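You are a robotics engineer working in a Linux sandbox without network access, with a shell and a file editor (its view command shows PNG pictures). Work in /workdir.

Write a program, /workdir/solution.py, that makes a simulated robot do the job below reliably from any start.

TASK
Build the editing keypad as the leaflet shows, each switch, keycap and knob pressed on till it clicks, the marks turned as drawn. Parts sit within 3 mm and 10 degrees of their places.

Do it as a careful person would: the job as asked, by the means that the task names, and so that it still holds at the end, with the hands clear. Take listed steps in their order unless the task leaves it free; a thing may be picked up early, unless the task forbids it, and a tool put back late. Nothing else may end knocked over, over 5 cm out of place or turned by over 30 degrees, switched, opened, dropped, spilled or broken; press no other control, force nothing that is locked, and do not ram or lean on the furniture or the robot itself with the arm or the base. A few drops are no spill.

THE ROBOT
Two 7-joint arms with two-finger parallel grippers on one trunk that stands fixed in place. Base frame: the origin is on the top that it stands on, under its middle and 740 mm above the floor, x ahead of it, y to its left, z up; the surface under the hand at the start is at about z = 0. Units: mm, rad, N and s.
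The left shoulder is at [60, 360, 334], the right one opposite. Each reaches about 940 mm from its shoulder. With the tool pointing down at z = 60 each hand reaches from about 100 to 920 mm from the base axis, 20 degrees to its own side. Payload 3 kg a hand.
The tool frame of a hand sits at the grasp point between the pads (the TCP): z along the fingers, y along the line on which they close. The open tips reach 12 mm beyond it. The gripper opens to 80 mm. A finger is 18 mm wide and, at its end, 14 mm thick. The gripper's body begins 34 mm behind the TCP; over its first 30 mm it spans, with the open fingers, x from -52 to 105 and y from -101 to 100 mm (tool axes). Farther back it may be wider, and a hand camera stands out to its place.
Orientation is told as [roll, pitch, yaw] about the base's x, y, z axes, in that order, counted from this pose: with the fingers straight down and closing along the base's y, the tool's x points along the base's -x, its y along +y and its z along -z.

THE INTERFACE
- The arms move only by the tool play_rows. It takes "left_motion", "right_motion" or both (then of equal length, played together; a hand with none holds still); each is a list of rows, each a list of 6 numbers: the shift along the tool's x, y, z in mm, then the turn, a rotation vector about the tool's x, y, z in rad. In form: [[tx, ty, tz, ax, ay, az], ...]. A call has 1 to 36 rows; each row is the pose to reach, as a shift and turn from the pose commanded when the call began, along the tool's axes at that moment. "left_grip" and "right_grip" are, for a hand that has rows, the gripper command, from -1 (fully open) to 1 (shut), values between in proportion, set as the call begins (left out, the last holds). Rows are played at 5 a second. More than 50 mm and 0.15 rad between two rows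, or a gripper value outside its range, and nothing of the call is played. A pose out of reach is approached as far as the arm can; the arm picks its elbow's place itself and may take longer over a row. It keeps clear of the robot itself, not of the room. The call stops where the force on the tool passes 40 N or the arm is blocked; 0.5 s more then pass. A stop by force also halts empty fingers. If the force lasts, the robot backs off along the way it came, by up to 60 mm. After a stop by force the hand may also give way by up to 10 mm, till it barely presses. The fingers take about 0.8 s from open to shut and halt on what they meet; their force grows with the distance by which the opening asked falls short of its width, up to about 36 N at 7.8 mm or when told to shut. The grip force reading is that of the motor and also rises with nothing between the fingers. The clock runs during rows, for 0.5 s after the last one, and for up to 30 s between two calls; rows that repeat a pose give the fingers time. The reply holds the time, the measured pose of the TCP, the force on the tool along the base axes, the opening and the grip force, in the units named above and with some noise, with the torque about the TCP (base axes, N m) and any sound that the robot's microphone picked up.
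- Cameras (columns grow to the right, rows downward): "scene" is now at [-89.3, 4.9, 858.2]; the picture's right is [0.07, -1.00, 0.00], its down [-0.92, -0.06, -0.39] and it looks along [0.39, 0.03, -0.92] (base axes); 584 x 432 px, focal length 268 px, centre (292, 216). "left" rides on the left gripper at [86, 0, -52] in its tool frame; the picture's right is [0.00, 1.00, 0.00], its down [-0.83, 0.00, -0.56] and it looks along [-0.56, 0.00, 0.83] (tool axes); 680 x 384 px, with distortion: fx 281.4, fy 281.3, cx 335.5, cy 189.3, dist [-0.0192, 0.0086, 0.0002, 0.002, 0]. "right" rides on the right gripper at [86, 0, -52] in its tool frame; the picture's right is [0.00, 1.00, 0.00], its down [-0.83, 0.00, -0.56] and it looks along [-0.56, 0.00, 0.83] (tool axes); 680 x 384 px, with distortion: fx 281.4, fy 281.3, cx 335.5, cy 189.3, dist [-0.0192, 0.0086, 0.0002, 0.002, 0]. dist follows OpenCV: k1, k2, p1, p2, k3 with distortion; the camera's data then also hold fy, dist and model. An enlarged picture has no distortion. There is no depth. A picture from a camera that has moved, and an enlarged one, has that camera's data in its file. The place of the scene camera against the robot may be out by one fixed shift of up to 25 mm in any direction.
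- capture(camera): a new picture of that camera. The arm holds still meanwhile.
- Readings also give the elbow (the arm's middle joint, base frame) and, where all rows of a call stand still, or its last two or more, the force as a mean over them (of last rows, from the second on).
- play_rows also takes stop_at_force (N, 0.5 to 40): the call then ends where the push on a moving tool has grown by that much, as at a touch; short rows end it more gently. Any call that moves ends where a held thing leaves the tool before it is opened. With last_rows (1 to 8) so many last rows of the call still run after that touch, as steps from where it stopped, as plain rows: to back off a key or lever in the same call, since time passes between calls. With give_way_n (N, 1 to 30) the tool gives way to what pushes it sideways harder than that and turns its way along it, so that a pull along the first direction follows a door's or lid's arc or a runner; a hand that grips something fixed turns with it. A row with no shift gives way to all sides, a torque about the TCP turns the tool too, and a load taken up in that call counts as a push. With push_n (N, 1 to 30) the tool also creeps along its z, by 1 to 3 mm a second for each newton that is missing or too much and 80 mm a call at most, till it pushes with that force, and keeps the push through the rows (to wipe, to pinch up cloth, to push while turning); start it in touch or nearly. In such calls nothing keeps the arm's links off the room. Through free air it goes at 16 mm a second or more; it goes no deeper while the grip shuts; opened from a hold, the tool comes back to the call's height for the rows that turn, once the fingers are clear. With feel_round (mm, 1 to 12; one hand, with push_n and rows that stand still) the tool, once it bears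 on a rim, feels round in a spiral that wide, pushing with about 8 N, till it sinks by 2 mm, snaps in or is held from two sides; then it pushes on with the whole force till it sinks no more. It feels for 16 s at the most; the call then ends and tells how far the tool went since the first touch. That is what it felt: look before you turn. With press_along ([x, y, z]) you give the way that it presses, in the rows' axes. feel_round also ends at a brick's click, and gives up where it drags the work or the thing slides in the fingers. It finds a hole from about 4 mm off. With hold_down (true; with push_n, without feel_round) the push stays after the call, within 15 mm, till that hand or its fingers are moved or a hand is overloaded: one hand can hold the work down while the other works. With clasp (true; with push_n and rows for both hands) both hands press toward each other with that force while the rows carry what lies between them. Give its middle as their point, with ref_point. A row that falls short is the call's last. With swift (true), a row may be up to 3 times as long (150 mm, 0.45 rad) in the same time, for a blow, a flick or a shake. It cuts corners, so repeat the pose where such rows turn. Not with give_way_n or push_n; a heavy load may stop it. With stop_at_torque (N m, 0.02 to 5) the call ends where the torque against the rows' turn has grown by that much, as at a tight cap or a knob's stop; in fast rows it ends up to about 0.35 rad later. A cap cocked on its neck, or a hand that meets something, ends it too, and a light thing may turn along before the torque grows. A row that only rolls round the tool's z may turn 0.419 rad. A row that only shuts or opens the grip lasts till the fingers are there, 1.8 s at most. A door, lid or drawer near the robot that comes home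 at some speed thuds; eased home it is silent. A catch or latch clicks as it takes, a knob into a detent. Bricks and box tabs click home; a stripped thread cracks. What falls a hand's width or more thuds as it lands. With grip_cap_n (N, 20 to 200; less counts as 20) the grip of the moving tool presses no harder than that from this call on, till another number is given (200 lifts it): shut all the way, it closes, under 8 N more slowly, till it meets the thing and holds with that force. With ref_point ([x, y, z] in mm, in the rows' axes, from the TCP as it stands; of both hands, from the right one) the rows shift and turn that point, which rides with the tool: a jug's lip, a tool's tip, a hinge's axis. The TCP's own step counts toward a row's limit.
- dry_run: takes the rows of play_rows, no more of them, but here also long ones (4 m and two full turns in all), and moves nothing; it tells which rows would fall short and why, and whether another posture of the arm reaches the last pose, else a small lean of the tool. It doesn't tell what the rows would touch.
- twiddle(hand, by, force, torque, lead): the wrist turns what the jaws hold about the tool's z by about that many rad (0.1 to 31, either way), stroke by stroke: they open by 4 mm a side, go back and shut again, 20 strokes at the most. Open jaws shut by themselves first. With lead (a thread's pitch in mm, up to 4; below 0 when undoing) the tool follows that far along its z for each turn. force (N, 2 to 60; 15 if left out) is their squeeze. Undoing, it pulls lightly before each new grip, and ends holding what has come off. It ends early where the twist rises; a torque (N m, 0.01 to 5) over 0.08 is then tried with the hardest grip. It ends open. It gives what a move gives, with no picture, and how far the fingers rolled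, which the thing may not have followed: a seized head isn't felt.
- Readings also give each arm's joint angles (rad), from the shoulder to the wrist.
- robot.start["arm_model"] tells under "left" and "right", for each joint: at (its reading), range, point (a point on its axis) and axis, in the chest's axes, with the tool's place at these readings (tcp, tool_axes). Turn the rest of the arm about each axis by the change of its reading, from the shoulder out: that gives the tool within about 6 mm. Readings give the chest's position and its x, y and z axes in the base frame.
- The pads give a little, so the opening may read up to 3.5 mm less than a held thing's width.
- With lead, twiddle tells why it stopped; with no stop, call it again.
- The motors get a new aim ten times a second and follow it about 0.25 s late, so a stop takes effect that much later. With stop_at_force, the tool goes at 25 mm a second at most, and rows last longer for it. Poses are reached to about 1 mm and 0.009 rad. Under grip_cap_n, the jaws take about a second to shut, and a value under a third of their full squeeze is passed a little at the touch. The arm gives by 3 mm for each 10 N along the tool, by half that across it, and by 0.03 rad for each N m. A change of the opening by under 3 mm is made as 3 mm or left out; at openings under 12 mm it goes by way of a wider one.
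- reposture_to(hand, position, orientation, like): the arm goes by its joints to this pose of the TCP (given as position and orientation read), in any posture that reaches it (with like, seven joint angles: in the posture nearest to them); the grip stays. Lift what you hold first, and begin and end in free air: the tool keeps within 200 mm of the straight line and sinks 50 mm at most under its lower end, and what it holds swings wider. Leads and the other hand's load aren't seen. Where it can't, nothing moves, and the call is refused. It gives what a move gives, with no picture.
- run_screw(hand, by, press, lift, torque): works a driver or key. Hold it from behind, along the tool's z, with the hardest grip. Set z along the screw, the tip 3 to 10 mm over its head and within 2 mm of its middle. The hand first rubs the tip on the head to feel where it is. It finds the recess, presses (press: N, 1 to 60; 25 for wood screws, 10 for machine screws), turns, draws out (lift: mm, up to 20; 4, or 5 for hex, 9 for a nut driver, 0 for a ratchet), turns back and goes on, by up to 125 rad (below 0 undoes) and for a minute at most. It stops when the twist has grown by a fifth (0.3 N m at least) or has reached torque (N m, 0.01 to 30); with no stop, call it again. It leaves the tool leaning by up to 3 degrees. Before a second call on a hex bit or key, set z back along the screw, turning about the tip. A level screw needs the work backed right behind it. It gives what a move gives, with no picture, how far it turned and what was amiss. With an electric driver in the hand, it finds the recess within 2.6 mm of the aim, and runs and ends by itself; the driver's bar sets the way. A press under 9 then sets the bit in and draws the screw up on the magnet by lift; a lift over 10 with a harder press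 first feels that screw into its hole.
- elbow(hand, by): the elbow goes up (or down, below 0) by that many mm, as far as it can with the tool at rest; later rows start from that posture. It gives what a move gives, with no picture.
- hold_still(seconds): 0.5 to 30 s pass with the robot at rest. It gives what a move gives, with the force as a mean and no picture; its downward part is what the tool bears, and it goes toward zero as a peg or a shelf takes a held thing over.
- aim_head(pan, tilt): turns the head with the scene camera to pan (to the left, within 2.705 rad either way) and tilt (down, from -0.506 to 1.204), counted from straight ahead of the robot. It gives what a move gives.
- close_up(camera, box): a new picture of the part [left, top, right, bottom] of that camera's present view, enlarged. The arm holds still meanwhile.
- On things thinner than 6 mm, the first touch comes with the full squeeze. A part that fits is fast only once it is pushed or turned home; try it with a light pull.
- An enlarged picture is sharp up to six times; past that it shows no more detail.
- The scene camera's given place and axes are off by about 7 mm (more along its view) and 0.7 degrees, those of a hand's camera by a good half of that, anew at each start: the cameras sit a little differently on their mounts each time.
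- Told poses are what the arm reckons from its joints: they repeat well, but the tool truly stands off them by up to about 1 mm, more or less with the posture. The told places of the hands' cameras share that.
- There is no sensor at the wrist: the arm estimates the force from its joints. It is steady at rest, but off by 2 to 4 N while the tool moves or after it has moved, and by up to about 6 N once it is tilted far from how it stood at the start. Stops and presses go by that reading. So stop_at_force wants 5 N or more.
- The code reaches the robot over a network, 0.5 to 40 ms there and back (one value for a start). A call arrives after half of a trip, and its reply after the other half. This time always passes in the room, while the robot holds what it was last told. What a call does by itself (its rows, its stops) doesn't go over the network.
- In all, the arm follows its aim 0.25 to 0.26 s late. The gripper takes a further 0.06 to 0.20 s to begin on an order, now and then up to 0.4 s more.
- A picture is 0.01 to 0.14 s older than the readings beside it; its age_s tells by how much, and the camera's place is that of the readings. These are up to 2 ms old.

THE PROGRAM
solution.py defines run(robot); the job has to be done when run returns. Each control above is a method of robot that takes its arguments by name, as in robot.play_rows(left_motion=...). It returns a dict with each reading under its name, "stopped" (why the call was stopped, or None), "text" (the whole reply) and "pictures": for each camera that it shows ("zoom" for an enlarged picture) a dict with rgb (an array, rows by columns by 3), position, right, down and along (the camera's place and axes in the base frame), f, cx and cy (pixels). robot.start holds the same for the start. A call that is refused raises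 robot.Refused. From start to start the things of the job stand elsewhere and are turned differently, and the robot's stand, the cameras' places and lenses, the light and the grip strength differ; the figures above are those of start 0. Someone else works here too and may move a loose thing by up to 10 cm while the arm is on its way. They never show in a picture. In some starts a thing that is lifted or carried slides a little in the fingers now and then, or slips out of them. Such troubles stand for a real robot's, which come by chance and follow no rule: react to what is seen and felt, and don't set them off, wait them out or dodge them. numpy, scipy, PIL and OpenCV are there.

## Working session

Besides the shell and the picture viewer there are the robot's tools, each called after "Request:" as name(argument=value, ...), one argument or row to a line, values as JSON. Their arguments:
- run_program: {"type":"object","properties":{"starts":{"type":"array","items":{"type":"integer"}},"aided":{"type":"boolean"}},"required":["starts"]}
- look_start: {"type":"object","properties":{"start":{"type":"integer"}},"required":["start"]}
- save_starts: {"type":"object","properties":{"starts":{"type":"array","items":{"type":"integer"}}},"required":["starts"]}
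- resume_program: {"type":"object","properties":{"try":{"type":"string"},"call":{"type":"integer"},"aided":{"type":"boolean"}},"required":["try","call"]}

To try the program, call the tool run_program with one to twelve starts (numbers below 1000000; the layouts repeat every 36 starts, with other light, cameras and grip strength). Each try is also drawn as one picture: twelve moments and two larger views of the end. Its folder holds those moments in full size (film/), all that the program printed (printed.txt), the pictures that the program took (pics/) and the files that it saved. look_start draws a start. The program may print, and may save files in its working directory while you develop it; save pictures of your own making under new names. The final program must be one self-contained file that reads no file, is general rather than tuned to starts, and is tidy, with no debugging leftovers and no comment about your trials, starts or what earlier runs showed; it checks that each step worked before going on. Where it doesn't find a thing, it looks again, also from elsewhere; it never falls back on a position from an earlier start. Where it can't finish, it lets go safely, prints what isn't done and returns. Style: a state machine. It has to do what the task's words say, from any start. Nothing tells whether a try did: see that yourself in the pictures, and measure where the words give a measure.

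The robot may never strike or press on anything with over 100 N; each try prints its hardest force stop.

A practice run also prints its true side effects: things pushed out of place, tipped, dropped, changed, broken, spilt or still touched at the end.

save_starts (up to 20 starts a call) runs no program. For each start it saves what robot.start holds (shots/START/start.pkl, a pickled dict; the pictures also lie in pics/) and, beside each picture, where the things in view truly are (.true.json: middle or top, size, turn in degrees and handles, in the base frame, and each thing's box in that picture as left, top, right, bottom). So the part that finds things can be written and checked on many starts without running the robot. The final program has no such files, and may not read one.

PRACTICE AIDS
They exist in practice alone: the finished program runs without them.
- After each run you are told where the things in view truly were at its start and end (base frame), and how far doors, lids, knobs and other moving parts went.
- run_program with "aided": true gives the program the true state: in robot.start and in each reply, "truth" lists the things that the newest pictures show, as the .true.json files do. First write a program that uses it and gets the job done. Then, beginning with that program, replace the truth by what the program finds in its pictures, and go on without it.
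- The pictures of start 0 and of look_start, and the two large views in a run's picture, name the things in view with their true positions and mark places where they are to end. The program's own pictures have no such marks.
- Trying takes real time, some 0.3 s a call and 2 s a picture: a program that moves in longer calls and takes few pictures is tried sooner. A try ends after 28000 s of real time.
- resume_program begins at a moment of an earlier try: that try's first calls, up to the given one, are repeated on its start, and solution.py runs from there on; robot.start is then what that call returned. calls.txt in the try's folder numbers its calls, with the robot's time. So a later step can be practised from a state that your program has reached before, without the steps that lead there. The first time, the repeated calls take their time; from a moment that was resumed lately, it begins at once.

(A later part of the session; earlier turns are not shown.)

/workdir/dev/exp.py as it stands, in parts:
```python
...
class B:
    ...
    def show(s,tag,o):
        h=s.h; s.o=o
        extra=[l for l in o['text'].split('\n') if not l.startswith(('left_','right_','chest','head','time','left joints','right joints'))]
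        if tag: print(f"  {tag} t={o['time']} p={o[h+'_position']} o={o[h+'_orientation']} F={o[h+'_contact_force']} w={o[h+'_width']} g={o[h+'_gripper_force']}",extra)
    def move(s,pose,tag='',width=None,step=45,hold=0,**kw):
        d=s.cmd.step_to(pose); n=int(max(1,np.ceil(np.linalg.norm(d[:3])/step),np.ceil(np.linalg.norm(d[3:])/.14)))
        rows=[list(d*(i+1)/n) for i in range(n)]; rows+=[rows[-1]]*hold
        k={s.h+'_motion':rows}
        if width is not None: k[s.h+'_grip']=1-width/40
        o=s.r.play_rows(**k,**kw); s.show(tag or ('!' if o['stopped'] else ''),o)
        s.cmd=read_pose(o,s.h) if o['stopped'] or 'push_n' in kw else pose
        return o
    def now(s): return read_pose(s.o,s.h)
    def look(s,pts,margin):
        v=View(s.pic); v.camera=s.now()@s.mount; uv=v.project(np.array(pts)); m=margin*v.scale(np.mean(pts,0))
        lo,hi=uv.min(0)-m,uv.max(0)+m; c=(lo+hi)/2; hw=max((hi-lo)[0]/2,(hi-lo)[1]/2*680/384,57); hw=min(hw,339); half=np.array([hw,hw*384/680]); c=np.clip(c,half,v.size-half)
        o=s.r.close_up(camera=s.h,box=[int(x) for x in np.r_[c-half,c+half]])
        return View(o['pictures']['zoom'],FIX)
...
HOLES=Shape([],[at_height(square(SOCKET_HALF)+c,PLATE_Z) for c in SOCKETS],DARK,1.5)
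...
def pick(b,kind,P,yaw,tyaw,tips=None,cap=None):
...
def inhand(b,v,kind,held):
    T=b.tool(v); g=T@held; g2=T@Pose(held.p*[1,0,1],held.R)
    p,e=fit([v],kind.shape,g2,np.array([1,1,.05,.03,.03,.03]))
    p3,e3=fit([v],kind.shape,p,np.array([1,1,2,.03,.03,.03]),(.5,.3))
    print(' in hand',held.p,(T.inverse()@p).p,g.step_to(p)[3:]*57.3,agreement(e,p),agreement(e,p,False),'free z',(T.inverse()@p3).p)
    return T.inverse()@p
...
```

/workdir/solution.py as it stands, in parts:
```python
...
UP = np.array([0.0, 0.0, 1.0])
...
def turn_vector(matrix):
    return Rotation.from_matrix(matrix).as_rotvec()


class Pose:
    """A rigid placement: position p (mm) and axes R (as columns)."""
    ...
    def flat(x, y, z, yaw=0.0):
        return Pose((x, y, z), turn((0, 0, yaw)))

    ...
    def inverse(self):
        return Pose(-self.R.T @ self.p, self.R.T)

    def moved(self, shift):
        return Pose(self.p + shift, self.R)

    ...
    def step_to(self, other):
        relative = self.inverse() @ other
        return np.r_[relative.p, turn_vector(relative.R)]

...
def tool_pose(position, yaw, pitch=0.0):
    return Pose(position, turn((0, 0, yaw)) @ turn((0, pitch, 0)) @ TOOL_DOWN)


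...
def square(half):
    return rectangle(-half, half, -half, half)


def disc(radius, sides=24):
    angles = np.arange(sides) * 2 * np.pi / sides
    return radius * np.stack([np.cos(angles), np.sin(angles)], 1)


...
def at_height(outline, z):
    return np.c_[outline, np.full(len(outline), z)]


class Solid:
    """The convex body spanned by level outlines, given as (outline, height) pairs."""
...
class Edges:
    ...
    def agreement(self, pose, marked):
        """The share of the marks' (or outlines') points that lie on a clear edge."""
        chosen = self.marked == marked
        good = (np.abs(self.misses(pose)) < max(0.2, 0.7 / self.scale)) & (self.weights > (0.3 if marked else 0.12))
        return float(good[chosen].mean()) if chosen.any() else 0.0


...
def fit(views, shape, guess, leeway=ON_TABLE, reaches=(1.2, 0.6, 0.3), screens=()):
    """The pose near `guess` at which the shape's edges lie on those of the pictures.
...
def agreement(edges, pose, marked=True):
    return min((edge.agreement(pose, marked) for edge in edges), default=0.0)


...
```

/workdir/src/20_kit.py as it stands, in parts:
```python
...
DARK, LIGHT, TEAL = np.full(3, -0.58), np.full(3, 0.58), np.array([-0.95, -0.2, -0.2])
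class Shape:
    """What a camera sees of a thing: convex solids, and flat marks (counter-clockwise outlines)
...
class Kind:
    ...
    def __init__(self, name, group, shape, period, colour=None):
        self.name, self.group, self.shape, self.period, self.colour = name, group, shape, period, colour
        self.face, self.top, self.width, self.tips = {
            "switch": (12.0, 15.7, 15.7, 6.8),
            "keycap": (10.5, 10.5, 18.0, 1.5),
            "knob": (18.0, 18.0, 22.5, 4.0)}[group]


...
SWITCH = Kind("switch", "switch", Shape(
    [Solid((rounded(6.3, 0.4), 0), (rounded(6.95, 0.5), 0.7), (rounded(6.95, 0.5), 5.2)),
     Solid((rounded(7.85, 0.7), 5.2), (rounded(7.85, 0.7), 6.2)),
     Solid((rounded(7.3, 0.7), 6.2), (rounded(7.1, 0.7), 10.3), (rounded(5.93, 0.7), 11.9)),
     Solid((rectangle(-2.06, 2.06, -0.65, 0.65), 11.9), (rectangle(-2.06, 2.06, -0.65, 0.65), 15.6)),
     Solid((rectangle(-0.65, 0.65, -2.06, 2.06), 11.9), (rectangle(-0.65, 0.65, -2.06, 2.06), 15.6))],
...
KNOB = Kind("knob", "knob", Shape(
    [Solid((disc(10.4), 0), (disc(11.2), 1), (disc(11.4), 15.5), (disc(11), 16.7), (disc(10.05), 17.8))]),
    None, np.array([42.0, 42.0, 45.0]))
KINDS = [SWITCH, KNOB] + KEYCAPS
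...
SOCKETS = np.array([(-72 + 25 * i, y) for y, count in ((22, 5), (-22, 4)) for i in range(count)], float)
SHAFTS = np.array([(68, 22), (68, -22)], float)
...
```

```bash
cd /workdir; cat src/[123]0*.py dev/exp.py > solution.py; cat >> solution.py <<'EOF'
def run(robot):
    b=B(robot,'left'); r=B(robot,'right')
    b.move(tool_pose([400,330,240],0)); r.move(tool_pose([400,-400,250],0))
    rng=np.random.default_rng(0)
    def err(T):
        v=b.now(); return np.r_[v.p-T.p,turn_vector(v.R@T.R.T)*1000]
    def play(rows):
        o=robot.play_rows(left_motion=[list(map(float,r)) for r in rows]); b.show('',o)
    def dither(amps,ang):
        rows=[]
        for i,a in enumerate(amps):
            s=(-1)**i
            rows.append([a*s,a*s*(1 if (i//2)%2 else -1),0,0,0,0] if ang==0 else [a*np.cos(i*ang),a*np.sin(i*ang),0,0,0,0])
        return rows+[[0]*6]
    pats={'hold':[[0]*6]*8,'spiral':dither(np.linspace(2.5,.3,12),np.pi/2),'spiral6':dither(np.linspace(2,.2,18),np.pi/3),
      'diag':[[a*(-1)**i*k for k in(1,1,1,.004,.004,.004)] for i,a in enumerate(np.linspace(2,.3,8))]+[[0]*6]}
    for name,rows in pats.items():
        print(name)
        for k in range(5):
            T=tool_pose([[340,160,70],[250,-100,70],[420,250,70],[300,50,70],[400,0,70]][k],[.2,-1,.5,-.7,0][k])
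            b.move(T.moved(np.r_[rng.normal(size=2)*10,20])); b.move(T,hold=1); e0=err(T); play(rows); print('  ',e0,err(T),b.o['left_contact_force'])
    T=tool_pose([340,160,70],.2)
    for ax in range(2):
        b.move(T.moved(UP*20)); b.move(T,hold=1)
        for d in [0,.3,.6,.9,1.2,1.5,1.8,1.5,1.2,.9,.6,.3,0,-.3,-.6,-.9]:
            b.move(T.moved(np.eye(3)[ax]*d)); print(ax,d,err(T),b.o['left_contact_force'])
    print('descent')
    for k in range(3):
        T=tool_pose([[340,160,90],[250,-100,90],[420,250,90]][k],[.2,-1,.5][k]); c=np.zeros(3)
        b.move(T.moved(UP*20))
        for j in range(7):
            b.move(T.moved(c-UP*3*j),step=3); e=err(T.moved(-UP*3*j)); c-=e[:3]*[1,1,0]; print(k,e)
    print(robot.reposture_to(hand='left',position=[400,200,150],orientation=[0,0,0],like=[.45,.1,0,2.3,0,.8,.45])['text'])
    print(robot.reposture_to(hand='left',position=[250,-100,100],orientation=[0,0,-2.0],like=[1.2,.3,0,2.3,0,.8,-.8])['text'])
EOF
```

```text
(no output)
```

Request:
run_program(
  starts=[0],
)

```text
start 0: the program ran to its end; ended at 189 s after 124 calls; force stops 0; side effects: none; picture: runs/008_start0/film.png
truly, at the start (base frame, mm): keypad case middle [335.0, 165.0, 19.0], turned -165.0 degrees; green keycap middle [151.0, -242.0, 5.0], turned -49.0 degrees; red keycap middle [329.0, 53.0, 5.0], turned 46.0 degrees; orange keycap middle [167.0, -96.0, 5.0], turned 144.0 degrees; knurled knob middle [382.0, 362.0, 9.0], turned -111.0 degrees; knurled knob middle [232.0, -184.0, 9.0], turned 130.0 degrees; leaflet middle [601.0, 106.0, 133.0], turned -92.0 degrees
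truly, at the end (base frame, mm): keypad case middle [335.0, 165.0, 19.0], turned -165.0 degrees; green keycap middle [151.0, -242.0, 5.0], turned -49.0 degrees; yellow keycap middle [361.0, -44.0, 5.0], turned 42.0 degrees; black keycap middle [382.0, -91.0, 5.0], turned 94.0 degrees; orange keycap middle [167.0, -96.0, 5.0], turned 144.0 degrees; leaflet middle [601.0, 106.0, 133.0], turned -92.0 degrees
 -0.3 [-0.2  -1.1   0.3  -1.57 -2.36 -3.  ] [1.9, 2.2, 0.0]
1 -0.6 [-0.2  -1.    0.2  -1.57 -2.36 -3.  ] [1.8, 2.2, 0.0]
1 -0.9 [-0.2  -1.1   0.3  -1.57 -2.36 -3.  ] [1.9, 2.2, 0.1]
descent
0 [ 0.3  -0.9   0.1  -1.57 -2.36 -3.  ]
0 [ 0.4   0.4   0.4  -1.57 -2.36 -3.  ]
0 [-0.7   0.1   0.6  -1.57 -2.36 -3.  ]
0 [ 0.2   0.3   0.8  -1.57 -2.36 -3.  ]
0 [-0.2  -0.5   0.   -1.57 -2.36 -3.  ]
0 [-0.2   0.    0.2  -1.57 -2.36 -3.  ]
0 [-0.2  -0.2   0.4  -1.57 -2.36 -3.  ]
1 [ 0.6  -0.9   0.6  -0.06 -3.61  0.  ]
1 [-0.6   0.2   0.8  -0.06 -3.61  0.  ]
1 [ 0.2   0.1   0.3  -0.06 -3.61  0.  ]
1 [ 0.1  -0.1   0.3  -0.06 -3.61  0.  ]
1 [ 0.5  -0.1   0.7  -0.06 -3.61  0.  ]
1 [-0.6   0.   -0.4  -0.06 -3.61  0.  ]
1 [-0.1  -0.3   0.2  -0.06 -3.61  0.  ]
2 [-0.3  -0.2   0.6  -0.4  -1.36  2.  ]
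2 [-0.2  -0.2   0.6  -0.79 -2.71  1.  ]
2 [ 0.6  -0.1   0.1  -0.79 -2.71  1.  ]
2 [ 0.    0.    0.6  -0.79 -2.71  1.  ]
2 [-0.1   0.    0.4   0.96 -1.75  1.  ]
2 [-0.3   0.2   0.5  -0.79 -2.72  3.  ]
2 [-0.3   1.2   0.1  -0.79 -2.72  3.  ]
time: 185.8
left_position: [400.0, 199.9, 150.2]
left_orientation: [0.002, -0.002, 0.003]
left_contact_force: [1.4, 2.0, 0.4]
left_torque: [-0.15, 0.35, -0.15]
left_width: 80.0
left_gripper_force: 0.0
left_joint angles: [0.209, -0.15, 0.246, 2.803, 0.072, 0.485, 0.393]
left_elbow: [87.0, 334.0, 657.9]
right_position: [399.8, -400.2, 249.5]
right_orientation: [0.0, 0.0, 0.0]
right_contact_force: [-1.7, 0.8, -0.3]
right_torque: [-0.28, -0.06, 0.05]
right_width: 80.0
right_gripper_force: 0.0
right_joint angles: [-0.047, -0.531, -0.075, 2.822, -0.051, 0.85, -0.079]
right_elbow: [-29.1, -362.1, 648.0]
chest position: [-0.1, -0.0, 333.8]
chest axes: [[1.0, 0.0, 0.0], [0.0, 1.0, 0.0], [0.0, 0.0, 1.0]]
head pan, tilt: [0.07, 1.173]
time: 188.6
left_position: [250.3, -100.3, 100.1]
left_orientation: [0.002, 0.002, -2.001]
left_contact_force: [2.3, 2.9, 1.2]
left_torque: [-0.12, 0.35, 0.07]
left_width: 80.0
left_gripper_force: 0.1
left_joint angles: [1.529, 0.297, -0.325, 2.402, 0.204, 0.466, -0.969]
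left_elbow: [92.8, 194.1, 613.0]
right_position: [399.8, -400.2, 249.5]
right_orientation: [0.0, 0.0, 0.0]
right_contact_force: [-1.5, 0.6, -0.5]
right_torque: [-0.26, -0.01, 0.05]
right_width: 80.0
right_gripper_force: 0.1
right_joint angles: [-0.047, -0.531, -0.075, 2.822, -0.051, 0.85, -0.079]
right_elbow: [-29.1, -362.1, 648.0]
chest position: [-0.1, -0.0, 333.8]
chest axes: [[1.0, 0.0, 0.0], [0.0, 1.0, 0.0], [0.0, 0.0, 1.0]]
head pan, tilt: [0.07, 1.173]
```

```bash
cd /workdir; head -80 runs/008*/printed.txt | cut -c1-200; tail -3 runs/008*/calls.txt
```

```text
hold
   [-0.4   0.    0.2   2.36 -1.56  1.  ] [-0.3   0.    0.3   2.36 -1.56  1.  ] [0.9, 1.1, 1.2]
   [-0.3   0.   -0.3   2.76 -0.6   2.  ] [-0.2   0.   -0.2   2.76 -0.6   2.  ] [-0.4, 1.9, 1.3]
   [-0.4  -0.2   0.1  -1.75 -0.96  1.  ] [-0.4  -0.1   0.1  -0.79 -2.71  1.  ] [0.6, 1.1, -0.1]
   [-0.5  -0.2  -0.3   1.53 -1.29 -2.  ] [-0.3  -0.1  -0.3   1.53 -1.29 -2.  ] [1.8, 1.5, 1.4]
   [ 0.   0.1 -0.1  2.   2.  -0. ] [-0.1  0.1  0.   2.   2.  -0. ] [2.4, -0.3, -1.2]
spiral
   [ 0.6  -0.3   0.4   0.6  -2.94  1.  ] [ 0.   -0.4  -0.2   0.6  -2.94  1.  ] [1.2, 0.5, 0.5]
   [-0.3   0.2   0.    2.52  1.62  2.  ] [ 0.2   0.   -0.3   2.52  1.62  2.  ] [0.0, 0.4, 0.2]
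   [-0.8  -0.2   0.2   0.17 -4.47  3.  ] [-0.8   0.3  -0.2  -0.71 -4.95  2.99] [1.2, 1.1, 0.9]
   [-0.6 -0.2 -0.1  0.   0.   4. ] [ 0.1 -0.4 -0.2  0.   0.   4. ] [1.9, 0.8, 0.1]
   [-0.5 -0.2 -0.2  3.   2.  -0. ] [ 0.   0.3  0.1  3.   2.  -0. ] [1.6, -0.7, 0.8]
spiral6
   [-0.7  0.2  0.   0.   0.   3. ] [-0.1  0.2  0.1  0.   0.   3. ] [0.9, 1.9, 0.5]
   [ 0.  -0.2  0.   0.   0.   1. ] [-0.6 -0.2  0.3  0.   0.   1. ] [0.4, 1.1, -0.1]
   [-0.8  -0.1   0.5  -3.19  1.68 -3.  ] [-0.3   0.    0.   -3.19  1.68 -3.  ] [-0.1, -0.1, 0.8]
   [-0.8  -0.1   0.5  -0.52 -2.17  2.  ] [-0.6  -0.4   0.1  -0.52 -2.17  2.  ] [-0.2, 1.6, -1.7]
   [-0.3  0.  -0.4 -2.   2.   3. ] [ 0.2  0.2  0.1 -2.   2.   3. ] [0.5, 1.9, -1.1]
diag
   [-1.   -0.6  -0.2  -0.4   1.96 -1.  ] [-0.8  -0.3   0.3  -1.96 -0.4  -1.  ] [3.6, 1.6, 1.0]
   [-0.3  -0.1   0.1  -2.76  0.6   2.  ] [-0.2   0.2  -0.1  -2.76  0.6  -0.  ] [0.5, -0.9, 1.5]
   [-1.1  -0.2   0.4   1.76  0.96 -1.  ] [-0.9  0.   0.3  0.   0.  -1. ] [-1.6, -0.4, 0.5]
   [-0.3  -0.1   0.   -1.01  3.46  2.  ] [-0.1  -0.7  -0.2  -1.53  1.29  3.  ] [0.3, 2.5, 0.1]
   [-0.2 -0.1 -0.5  2.   0.   2. ] [-0.6 -0.5  0.2  2.  -2.   2. ] [1.1, 0.7, 0.3]
0 0 [ 0.1  -0.8   0.2  -1.57 -2.36 -3.  ] [2.4, 0.3, 2.5]
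0 0.3 [ 0.1  -0.8   0.2  -1.57 -2.36 -3.  ] [2.4, 0.4, 2.5]
0 0.6 [ 0.1  -0.8   0.2  -1.57 -2.36 -3.  ] [2.4, 0.3, 2.4]
0 0.9 [ 1.   -0.8   0.1  -1.57 -2.36 -3.  ] [1.6, 0.1, 1.4]
0 1.2 [ 0.9  -0.8   0.1  -1.57 -2.36 -3.  ] [1.6, 0.0, 1.4]
0 1.5 [ 0.9  -0.8   0.2  -1.57 -2.36 -3.  ] [1.6, 0.0, 1.4]
0 1.8 [ 2.3  -0.6   0.   -1.57 -2.36 -3.  ] [1.5, 0.0, 1.3]
0 1.5 [ 2.2  -0.6   0.   -1.57 -2.36 -3.  ] [1.5, 0.1, 1.3]
0 1.2 [ 1.   -0.6   0.2  -1.57 -2.36 -3.  ] [2.3, -0.2, 1.0]
0 0.9 [ 1.1  -0.7   0.2  -1.57 -2.36 -3.  ] [2.3, -0.2, 1.0]
0 0.6 [ 1.1  -0.6   0.2  -1.57 -2.36 -3.  ] [2.3, -0.2, 1.0]
0 0.3 [ 0.   -0.7   0.1  -1.57 -2.36 -3.  ] [3.2, -0.2, 1.1]
0 0 [ 0.1  -0.7   0.2  -1.57 -2.36 -3.  ] [3.2, -0.2, 1.1]
0 -0.3 [ 0.1  -0.7   0.1  -1.57 -2.36 -3.  ] [3.2, -0.2, 1.1]
0 -0.6 [-1.   -0.9   0.1  -1.57 -2.36 -3.  ] [3.5, 0.5, 0.5]
0 -0.9 [-0.9  -0.9   0.1  -1.57 -2.36 -3.  ] [3.6, 0.5, 0.6]
1 0 [-0.2  -0.3   0.2  -1.57 -2.36 -3.  ] [0.7, 1.1, 1.2]
1 0.3 [-0.2  -0.3   0.2  -1.57 -2.36 -3.  ] [0.7, 1.2, 1.2]
1 0.6 [-0.2  -0.3   0.2  -1.57 -2.36 -3.  ] [0.7, 1.1, 1.2]
1 0.9 [-0.2  -0.3   0.2  -1.57 -2.36 -3.  ] [0.7, 1.1, 1.2]
1 1.2 [-0.1   0.8   0.4  -1.57 -2.36 -3.  ] [1.1, 0.6, 1.0]
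1 1.5 [-0.2   0.7   0.4  -1.57 -2.36 -3.  ] [1.1, 0.6, 1.0]
1 1.8 [-0.2   0.7   0.4  -1.57 -2.36 -3.  ] [1.1, 0.6, 1.0]
1 1.5 [-0.2   0.7   0.4  -1.57 -2.36 -3.  ] [1.1, 0.6, 1.0]
1 1.2 [-0.2   0.7   0.4  -1.57 -2.36 -3.  ] [1.1, 0.6, 1.0]
1 0.9 [-0.2   0.7   0.4  -1.57 -2.36 -3.  ] [1.1, 0.6, 1.0]
1 0.6 [-0.3  -0.2   0.3  -1.57 -2.36 -3.  ] [1.5, 1.6, 0.3]
1 0.3 [-0.3  -0.1   0.3  -1.57 -2.36 -3.  ] [1.5, 1.5, 0.3]
1 0 [-0.3  -0.1   0.3  -1.57 -2.36 -3.  ] [1.5, 1.5, 0.3]
1 -0.3 [-0.2  -1.1   0.3  -1.57 -2.36 -3.  ] [1.9, 2.2, 0.0]
1 -0.6 [-0.2  -1.    0.2  -1.57 -2.36 -3.  ] [1.8, 2.2, 0.0]
1 -0.9 [-0.2  -1.1   0.3  -1.57 -2.36 -3.  ] [1.9, 2.2, 0.1]
descent
0 [ 0.3  -0.9   0.1  -1.57 -2.36 -3.  ]
0 [ 0.4   0.4   0.4  -1.57 -2.36 -3.  ]
0 [-0.7   0.1   0.6  -1.57 -2.36 -3.  ]
0 [ 0.2   0.3   0.8  -1.57 -2.36 -3.  ]
0 [-0.2  -0.5   0.   -1.57 -2.36 -3.  ]
0 [-0.2   0.    0.2  -1.57 -2.36 -3.  ]
0 [-0.2  -0.2   0.4  -1.57 -2.36 -3.  ]
1 [ 0.6  -0.9   0.6  -0.06 -3.61  0.  ]
1 [-0.6   0.2   0.8  -0.06 -3.61  0.  ]
1 [ 0.2   0.1   0.3  -0.06 -3.61  0.  ]
1 [ 0.1  -0.1   0.3  -0.06 -3.61  0.  ]
1 [ 0.5  -0.1   0.7  -0.06 -3.61  0.  ]
1 [-0.6   0.   -0.4  -0.06 -3.61  0.  ]
1 [-0.1  -0.3   0.2  -0.06 -3.61  0.  ]
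2 [-0.3  -0.2   0.6  -0.4  -1.36  2.  ]
2 [-0.2  -0.2   0.6  -0.79 -2.71  1.  ]
2 [ 0.6  -0.1   0.1  -0.79 -2.71  1.  ]
2 [ 0.    0.    0.6  -0.79 -2.71  1.  ]
2 [-0.1   0.    0.4   0.96 -1.75  1.  ]
2 [-0.3   0.2   0.5  -0.79 -2.72  3.  ]
2 [-0.3   1.2   0.1  -0.79 -2.72  3.  ]
time: 185.8
left_position: [400.0, 199.9, 150.2]
122 184.3 s play_rows
123 185.8 s reposture_to
124 188.6 s reposture_to
```

```bash
cd /workdir; cat src/[123]0*.py dev/exp.py > solution.py; cat >> solution.py <<'EOF'
def run(robot):
    b=B(robot,'left'); r=B(robot,'right')
    b.move(tool_pose([400,330,240],0)); r.move(tool_pose([400,-400,250],0))
    def err(T):
        v=b.now(); return np.r_[v.p-T.p,turn_vector(v.R@T.R.T)*1000]
    def J(): return (np.array(b.o['left_joint angles'])*1000).astype(int)
    for k in range(2):
      for st,kw in ((2,{}),(5,{}),(2,dict(stop_at_force=20))):
        T=tool_pose([[340,160,90],[250,-100,90]][k],[.2,-1,.5][k]); print('step',st,kw)
        b.move(T.moved(UP*20))
        for j in range(6):
            U=T.moved(-UP*st*j); b.move(U,step=50,**kw); print('  ',err(U),J())
    T=tool_pose([340,160,70],.2)
    b.move(T.moved(UP*20)); b.move(T,hold=1)
    for d in [0,.5,1,1.5,2,2.5,3]:
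        b.move(T.moved([d,0,0])); print(d,err(T),J())
    print('up-down')
    for d in [0,0,0,.25,.5,.75,1,1.25,1.5]:
        U=T.moved([d,0,0]); a=b.cmd.step_to(U.moved(UP*4)); c=b.cmd.step_to(U)
        b.show('',robot.play_rows(left_motion=[list(a),list(a),list(c),list(c)])); b.cmd=U; print(d,err(U),J())
    print('reposture')
    for d in [0,.25,.5,.75,1,1.25,1.5]:
        U=T.moved([0,d,0]); b.show('',robot.reposture_to(hand='left',position=list(U.p),orientation=[0,0,.2],like=b.o['left_joint angles'])); print(d,err(U),J(),b.o['time'])
EOF
```

```text
(no output)
```

Request:
run_program(
  starts=[0],
)

```text
start 0: the program ran to its end; ended at 64 s after 69 calls; force stops 0; side effects: none; picture: runs/009_start0/film.png
truly, at the start (base frame, mm): keypad case middle [335.0, 165.0, 19.0], turned -165.0 degrees; green keycap middle [151.0, -242.0, 5.0], turned -49.0 degrees; red keycap middle [329.0, 53.0, 5.0], turned 46.0 degrees; orange keycap middle [167.0, -96.0, 5.0], turned 144.0 degrees; knurled knob middle [382.0, 362.0, 9.0], turned -111.0 degrees; knurled knob middle [232.0, -184.0, 9.0], turned 130.0 degrees; leaflet middle [601.0, 106.0, 133.0], turned -92.0 degrees
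truly, at the end (base frame, mm): keypad case middle [335.0, 165.0, 19.0], turned -165.0 degrees; green keycap middle [151.0, -242.0, 5.0], turned -49.0 degrees; yellow keycap middle [361.0, -44.0, 5.0], turned 42.0 degrees; black keycap middle [382.0, -91.0, 5.0], turned 94.0 degrees; red keycap middle [329.0, 53.0, 5.0], turned 46.0 degrees; orange keycap middle [167.0, -96.0, 5.0], turned 144.0 degrees; knurled knob middle [382.0, 362.0, 9.0], turned -111.0 degrees; knurled knob middle [232.0, -184.0, 9.0], turned 130.0 degrees; leaflet middle [601.0, 106.0, 133.0], turned -92.0 degrees
6  435  606 2367 -548  471  569]
   [ 0.3   0.1  -0.3  -0.48  4.45  1.  ] [ 517  447  592 2367 -564  461  578]
   [ 0.8  -0.3   0.2   0.05  3.61  4.  ] [ 527  459  579 2361 -576  456  586]
step 2 {'stop_at_force': 20}
   [-0.5   0.   -0.3   0.06  3.61  2.  ] [ 478  394  644 2381 -499  494  534]
   [-0.1   0.1   0.1  -0.48  4.45  3.  ] [ 482  398  639 2379 -504  490  538]
   [-0.3   0.1   0.1  -0.48  4.45  3.  ] [ 485  403  634 2379 -511  487  543]
   [-0.2   0.1   0.    0.06  3.61  2.  ] [ 490  408  628 2377 -517  483  546]
   [-0.1   0.   -0.1   0.06  3.61  2.  ] [ 494  414  621 2375 -524  480  552]
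   [-0.3  -0.1   0.   -1.62  2.52  2.  ] [ 499  419  616 2374 -531  476  555]
0 [-0.5   0.1   0.5   0.58  2.16  2.  ] [ 155   96  407 2880 -218  182  977]
0.5 [0.8  0.   0.5  0.58 2.16 2.  ] [ 155   98  405 2876 -220  182  976]
1 [0.6  0.   0.5  0.58 2.16 2.  ] [ 155   98  405 2876 -220  182  977]
1.5 [1.7  0.2  0.3  0.58 2.16 2.  ] [ 154   99  403 2875 -220  183  976]
2 [1.6  0.2  0.3  0.58 2.16 2.  ] [ 155   99  403 2875 -222  183  976]
2.5 [2.6  0.2  0.4  0.58 2.16 2.  ] [ 154  101  401 2873 -222  183  976]
3 [2.4  0.2  0.4  0.58 2.16 2.  ] [ 154  101  401 2873 -222  183  976]
up-down
0 [0.1  0.   0.2  2.54 2.56 2.  ] [ 155   98  407 2878 -220  182  977]
0 [ 0.1   0.2  -0.2   2.54  2.56  2.  ] [ 155   99  405 2878 -225  180  981]
0 [ 0.1  -0.2   0.    2.54  2.56  2.  ] [ 155   99  407 2878 -225  180  981]
0.25 [-0.15 -0.1   0.5   2.54  2.56  2.  ] [ 152   96  410 2878 -218  182  976]
0.5 [-0.4   0.1  -0.3   2.54  2.56  2.  ] [ 154   99  405 2878 -227  180  983]
0.75 [-0.25  0.    0.    2.54  2.56  2.  ] [ 152   99  408 2876 -223  182  979]
1 [-0.5   0.2  -0.3   2.54  2.56  2.  ] [ 152   99  407 2876 -227  180  981]
1.25 [-0.55  0.2  -0.4   2.54  2.56  2.  ] [ 150  101  407 2876 -229  180  983]
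1.5 [-0.8   0.2  -0.4   2.54  2.56  2.  ] [ 150  101  407 2876 -230  180  983]
reposture
0 [-0.3   0.4  -0.2   2.54  2.56  2.  ] [ 150   99  408 2878 -229  178  984] 59.8
0.25 [-0.1   0.05 -0.2   0.58  2.16  2.  ] [ 150   99  408 2878 -229  180  984] 60.5
0.5 [-0.2  -0.1  -0.2   0.58  2.16  2.  ] [ 150   99  408 2878 -229  180  984] 61.3
0.75 [-0.2  -0.35 -0.2   0.58  2.16  2.  ] [ 150   99  408 2878 -229  180  984] 62.0
1 [-0.3   0.2  -0.3   0.58  2.16  2.  ] [ 148   98  408 2880 -227  178  981] 62.7
1.25 [-0.2  -0.05 -0.2   0.58  2.16  2.  ] [ 148   98  407 2880 -229  178  981] 63.5
1.5 [-0.3  -0.3  -0.3   0.58  2.16  2.  ] [ 148   98  407 2880 -229  178  981] 64.2
```

```bash
cd /workdir; head -44 runs/009*/printed.txt | cut -c1-200
```

```text
step 2 {}
   [ 0.2  -0.3  -0.1  -2.36  1.56  3.  ] [ 218    5  401 2894    2  244  820]
   [-0.1  -0.3  -0.1  -2.36  1.56  3.  ] [ 216   12  400 2894   -9  236  829]
   [ 0.1  -0.3   0.   -4.32  1.16  1.  ] [ 215   23  396 2894  -26  227  840]
   [ 0.1  -0.2  -0.1  -4.32  1.16  3.  ] [ 215   31  393 2892  -44  220  852]
   [ 0.   -0.3   0.3  -2.36  1.56  1.  ] [ 215   38  389 2890  -58  213  860]
   [ 0.   -0.3   0.2  -4.32  1.16  3.  ] [ 215   49  382 2890  -77  206  874]
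step 5 {}
   [-0.1  -0.2  -0.5  -2.36  1.56  3.  ] [ 194    5  426 2894    0  243  822]
   [-0.2  -0.5   0.   -2.36  1.56  3.  ] [ 192   28  417 2892  -38  223  850]
   [-0.2  -0.8   0.3  -2.36  1.56  3.  ] [ 192   49  407 2890  -80  208  878]
   [-0.5  -0.3   0.3  -2.36  1.56  3.  ] [ 197   72  387 2887 -133  188  915]
   [-0.5  -0.4   0.1  -2.36  1.56  3.  ] [ 208   96  363 2882 -183  173  951]
   [-0.2  -0.9  -0.2  -4.32  1.16  3.  ] [ 227  120  330 2876 -234  155  988]
step 2 {'stop_at_force': 20}
   [ 0.   -0.2   0.2  -2.36  1.56  3.  ] [ 134    2  487 2896    7  244  817]
   [ 0.   -0.3   0.2  -2.36  1.56  3.  ] [ 133   12  483 2894  -12  236  829]
   [ 0.2  -0.1   0.5  -4.32  1.16  1.  ] [ 131   21  480 2894  -31  229  843]
   [ 0.1  -0.2   0.1  -4.32  1.16  3.  ] [ 129   31  475 2892  -52  220  857]
   [ 0.1  -0.2   0.1  -2.36  1.56  3.  ] [ 131   42  468 2890  -75  213  873]
   [ 0.1  -0.1   0.2  -2.36  1.56  3.  ] [ 131   51  461 2889  -98  208  888]
step 2 {}
   [ 0.3  -0.5  -0.3   0.06  3.61  2.  ] [ 497  389  625 2379 -483  492  522]
   [ 0.6  -0.3   0.    0.06  3.61  2.  ] [ 501  393  621 2379 -489  487  525]
   [ 0.3  -0.3  -0.1   0.06  3.61  2.  ] [ 504  400  614 2377 -496  483  531]
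   [ 0.5  -0.5   0.2   0.06  3.61  2.  ] [ 508  403  611 2377 -499  482  534]
   [ 0.5  -0.4   0.4  -1.62  2.52  3.  ] [ 513  408  606 2375 -506  476  539]
   [ 0.3  -0.5   0.    0.06  3.61  2.  ] [ 518  415  599 2374 -513  473  543]
step 5 {}
   [ 0.2  -0.9  -0.2  -0.48  4.45  2.  ] [ 475  398  648 2377 -504  497  538]
   [ 0.   -0.8  -0.2  -0.48  4.45  2.  ] [ 485  410  634 2374 -518  489  548]
   [ 0.3  -0.6   0.2  -2.16  3.36  2.  ] [ 494  421  621 2372 -534  480  557]
   [ 0.4  -0.8  -0.3  -0.49  4.45  4.  ] [ 506  435  606 2367 -548  471  569]
   [ 0.3   0.1  -0.3  -0.48  4.45  1.  ] [ 517  447  592 2367 -564  461  578]
   [ 0.8  -0.3   0.2   0.05  3.61  4.  ] [ 527  459  579 2361 -576  456  586]
step 2 {'stop_at_force': 20}
   [-0.5   0.   -0.3   0.06  3.61  2.  ] [ 478  394  644 2381 -499  494  534]
   [-0.1   0.1   0.1  -0.48  4.45  3.  ] [ 482  398  639 2379 -504  490  538]
   [-0.3   0.1   0.1  -0.48  4.45  3.  ] [ 485  403  634 2379 -511  487  543]
   [-0.2   0.1   0.    0.06  3.61  2.  ] [ 490  408  628 2377 -517  483  546]
   [-0.1   0.   -0.1   0.06  3.61  2.  ] [ 494  414  621 2375 -524  480  552]
   [-0.3  -0.1   0.   -1.62  2.52  2.  ] [ 499  419  616 2374 -531  476  555]
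0 [-0.5   0.1   0.5   0.58  2.16  2.  ] [ 155   96  407 2880 -218  182  977]
0.5 [0.8  0.   0.5  0.58 2.16 2.  ] [ 155   98  405 2876 -220  182  976]
```

```bash
cd /workdir; cat >> dev/exp.py <<'EOF'
def approach(b,T,hs=(8,6,4,2)):
    c=np.zeros(3)
    for h in hs:
        b.move(T.moved(c+UP*h),step=2,stop_at_force=10); e=b.now().p-T.p-UP*h; c-=0.7*e*[1,1,0]
    print('  approach',e)
def place(b,kind,held,case,xy,z,off,how,k):
    cy=case.yaw+np.pi
    tgt=case([*xy,z])
    b.move(tool_pose([*tgt[:2],100],cy)); b.move(tool_pose([*tgt[:2],z+44],cy),hold=2)
    v=b.look([tgt,b.now()(held.p),b.now()([0,0,0])],22)
    if kind is SWITCH:
        c,e=fit([v],Shape([],HOLES.marks[k:],DARK,1.5),case,np.array([3,3,.01,1e-5,1e-5,.02]))
    elif kind is KNOB:
        c,e=fit([v],Shape([Solid((disc(3)+xy,26),(disc(3)+xy,37),(disc(2)+xy,38))]),case,np.array([3,3,.01,1e-5,1e-5,.001]))
    else:
        c,e=fit([v],Shape([],[at_height(square(3.47)+SOCKETS[j],30.8) for j in range(k,5)],TEAL),case,np.array([3,3,.01,1e-5,1e-5,.02]))
    print(' case',c.p,np.degrees(c.yaw),agreement(e,c),agreement(e,c,False))
    held=inhand(b,v,kind,held)
    tgt=c([xy[0]+off[0],xy[1]+off[1],z-.45])
    T=tool_pose([0,0,0],c.yaw+np.pi); T=T.moved(tgt-T(held.p)); print(' contact at',T.p, 'bottom z = tcp -',held.p[2])
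    approach(b,T)
    if how=='rows':
        for dz,f in ((22,6),(4,12),(6,20),(6,30)):
            o=b.move(b.cmd.moved(-UP*dz),f'rows {f}',step=1.5,stop_at_force=f)
            if 'heard' in o: break
    elif how=='give':
        for dz,f in ((22,6),(4,12),(6,20),(6,30)):
            o=b.move(b.cmd.moved(-UP*dz),f'give {f}',step=1.5,stop_at_force=f,give_way_n=2)
            if 'heard' in o: break
    else:
        b.move(b.cmd.moved(-UP*1.5))
        b.move(b.cmd,'feel',hold=3,push_n=22,feel_round=2.5)
    b.look([tgt],20)
    b.move(b.cmd,'open',width=kind.width+8,hold=1)
    b.move(b.cmd.moved(UP*45),hold=2); b.cmd=b.now()
    v=b.look([tgt],20)
    best=max([fit([v],Shape([],kind.shape.marks,kind.shape.contrast) if kind is not KNOB else kind.shape,c@Pose.flat(*xy,z-dz),np.array([.1,.1,5,.01,.01,.05]),(2,1,.5,.3)) for dz in np.arange(0,16,2.)],key=lambda r:agreement(r[1],r[0],kind is not KNOB))
    p,e=best
    print(' after',(c.inverse()@p).p,p.tilt,agreement(e,p,kind is not KNOB))
EOF
sed -i 's/"switch": (12.0, 15.7, 15.7, 6.8)/"switch": (12.0, 15.7, 15.7, 7.4)/' src/20_kit.py
cat src/[123]0*.py dev/exp.py > solution.py; cat >> solution.py <<'EOF'
def run(robot):
    b=B(robot,'left'); r=B(robot,'right')
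    b.move(tool_pose([400,330,240],0)); r.move(tool_pose([400,-400,250],0))
    case=Pose.flat(335.5,165.8,.45,-2.88)
    b.move(tool_pose([380,100,120],0))
    trials=[((395,63),3,0,(0,0),'rows'),((264,43),-21,1,(1.0,0),'give'),((371,290),124,2,(0,1.2),'feel'),((411,303),-102,3,(1.5,1),'feel'),((219,35),57,4,(0,0),'rows')]
    for P,yaw,k,off,how in trials:
        print('TRIAL',k,off,how)
        held=pick(b,SWITCH,P,yaw,0)
        place(b,SWITCH,held,case,SOCKETS[k],24,off,how,k)
    K={k.name.split()[0]:k for k in KINDS}
    trials=[('red',(329,53),46,0,(0,0),'rows'),('yellow',(361,-44),42,1,(0.8,0),'rows'),('blue',(292,-79),65,2,(0,1.5),'rows'),('black',(382,-91),94,3,(1.5,1),'feel'),('purple',(258,-16),99,4,(-1.5,0),'give')]
    for n,P,yaw,k,off,how in trials:
        print('TRIAL',n,off,how)
        held=pick(b,K[n],P,yaw,0)
        place(b,K[n],held,case,SOCKETS[k],34.5,off,how,k)
    for P,k,off,how,ty in [((382,362),0,(0,0),'rows',0),((232,-184),1,(1.2,0),'rows',-1)]:
        print('TRIAL knob',off,how)
        held=pick(b,KNOB,P,np.degrees(ty),ty)
        place(b,KNOB,held,case,SHAFTS[k],38,off,how,k)
    b.move(b.cmd.moved(UP*60))
    robot.capture(camera='left')
EOF
```

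```text
(no output)
```

Request:
run_program(
  starts=[0],
)

```text
start 0: the program ran to its end; ended at 287 s after 266 calls; force stops 0; side effects: none; picture: runs/010_start0/film.png
truly, at the start (base frame, mm): keypad case middle [335.0, 165.0, 19.0], turned -165.0 degrees; green keycap middle [151.0, -242.0, 5.0], turned -49.0 degrees; red keycap middle [329.0, 53.0, 5.0], turned 46.0 degrees; orange keycap middle [167.0, -96.0, 5.0], turned 144.0 degrees; knurled knob middle [382.0, 362.0, 9.0], turned -111.0 degrees; knurled knob middle [232.0, -184.0, 9.0], turned 130.0 degrees; leaflet middle [601.0, 106.0, 133.0], turned -92.0 degrees
truly, at the end (base frame, mm): keypad case middle [332.0, 166.0, 19.0], turned -166.0 degrees; white keycap middle [189.0, 116.0, 5.0], turned -43.0 degrees; green keycap middle [151.0, -242.0, 5.0], turned -49.0 degrees; key switch middle [310.0, 139.0, 27.0], turned 105.0 degrees; yellow keycap middle [383.0, 157.0, 36.0], turned 14.0 degrees; black keycap middle [334.0, 145.0, 36.0], turned 104.0 degrees; key switch middle [230.0, 273.0, 8.0], turned -58.0 degrees; purple keycap middle [318.0, 135.0, 36.0], turned 100.0 degrees; key switch middle [408.0, 19.0, 8.0], turned 49.0 degrees; red keycap middle [407.0, 164.0, 36.0], turned 104.0 degrees; blue keycap middle [358.0, 151.0, 36.0], turned 104.0 degrees; pink keycap middle [172.0, 44.0, 5.0], turned -164.0 degrees; orange keycap middle [167.0, -96.0, 5.0], turned 144.0 degrees; knurled knob middle [286.0, 124.0, 35.0], turned -111.0 degrees; knurled knob middle [269.0, 158.0, 35.0], turned -165.0 degrees; leaflet middle [601.0, 106.0, 133.0], turned -92.0 degrees
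anded pose now lies on the row's line, as far along as the tool got"]
  rows 30 t=256.9 p=[274.3, 127.0, 53.9] o=[0.0, 0.003, 0.26] F=[-0.3, -0.7, 1.0] w=20.9 g=36.2 ["stopped in row 5 (left hand): the force on the tool changed by as much as was asked; the commanded pose now lies on the row's line, as far along as the tool got"]
  open t=258.1 p=[274.3, 126.9, 53.9] o=[0.0, 0.003, 0.26] F=[0.0, -0.9, 0.9] w=31.0 g=0.4 []
 after [68.   22.   30.46] 0.00015336387467649465 0.18023255813953487
TRIAL knob (1.2, 0) rows
 hover [ 232.49 -183.53    0.5 ] -51.11886861310864 0.0 0.7894736842105263
  down t=266.5 p=[232.7, -184.2, 18.4] o=[-0.007, -0.005, -0.997] F=[0.0, 2.7, 0.8] w=35.0 g=0.1 []
 two views [ 232.21 -183.41    0.93] -55.771872856472704 0.0 0.6046511627906976 in tool [ 1.01 -0.27 17.21]
  shut t=267.9 p=[232.8, -184.1, 18.2] o=[-0.007, -0.005, -0.997] F=[0.0, 2.7, 0.9] w=20.9 g=35.9 []
  up t=268.8 p=[232.5, -182.7, 87.7] o=[-0.002, -0.004, -0.996] F=[0.2, 1.3, -1.1] w=20.9 g=36.4 []
 case [335.06 165.48   0.45] -165.01169151753513 0.0 0.3333333333333333
 in hand [ 1.01 -0.27 17.21] [ 0.42 -0.18 17.22] [0.24 0.45 0.02] 0.0 0.6766467065868264 free z [ 0.21 -0.17 17.37]
 contact at [262.89 169.12  55.22] bottom z = tcp - 17.216452507253052
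  approach [0.01 0.48 0.08]
  rows 6 t=279.5 p=[262.9, 169.5, 55.8] o=[0.0, 0.003, 0.258] F=[0.2, 1.4, 0.5] w=20.9 g=36.6 ["stopped in row 3 (left hand): the force on the tool changed by as much as was asked; the commanded pose now lies on the row's line, as far along as the tool got"]
  rows 12 t=280.4 p=[262.9, 169.4, 55.8] o=[0.0, 0.003, 0.258] F=[0.4, 1.6, 0.0] w=20.9 g=36.0 ["stopped in row 2 (left hand): the force on the tool changed by as much as was asked; the commanded pose now lies on the row's line, as far along as the tool got"]
  rows 20 t=281.5 p=[263.1, 169.4, 55.6] o=[0.0, 0.003, 0.258] F=[0.8, 0.9, -0.9] w=20.9 g=35.8 ["stopped in row 3 (left hand): the force on the tool changed by as much as was asked; the commanded pose now lies on the row's line, as far along as the tool got"]
  rows 30 t=283.0 p=[263.3, 169.0, 54.3] o=[-0.002, 0.003, 0.258] F=[1.0, 1.0, 0.1] w=21.1 g=35.7 ["stopped in row 4 (left hand): the force on the tool changed by as much as was asked; the commanded pose now lies on the row's line, as far along as the tool got"]
  open t=284.1 p=[263.3, 169.0, 54.3] o=[-0.002, 0.003, 0.258] F=[1.0, 0.8, 0.5] w=31.2 g=0.1 []
 after [ 68.  -22.   31.1] 0.0001372558285896914 0.09883720930232558
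```

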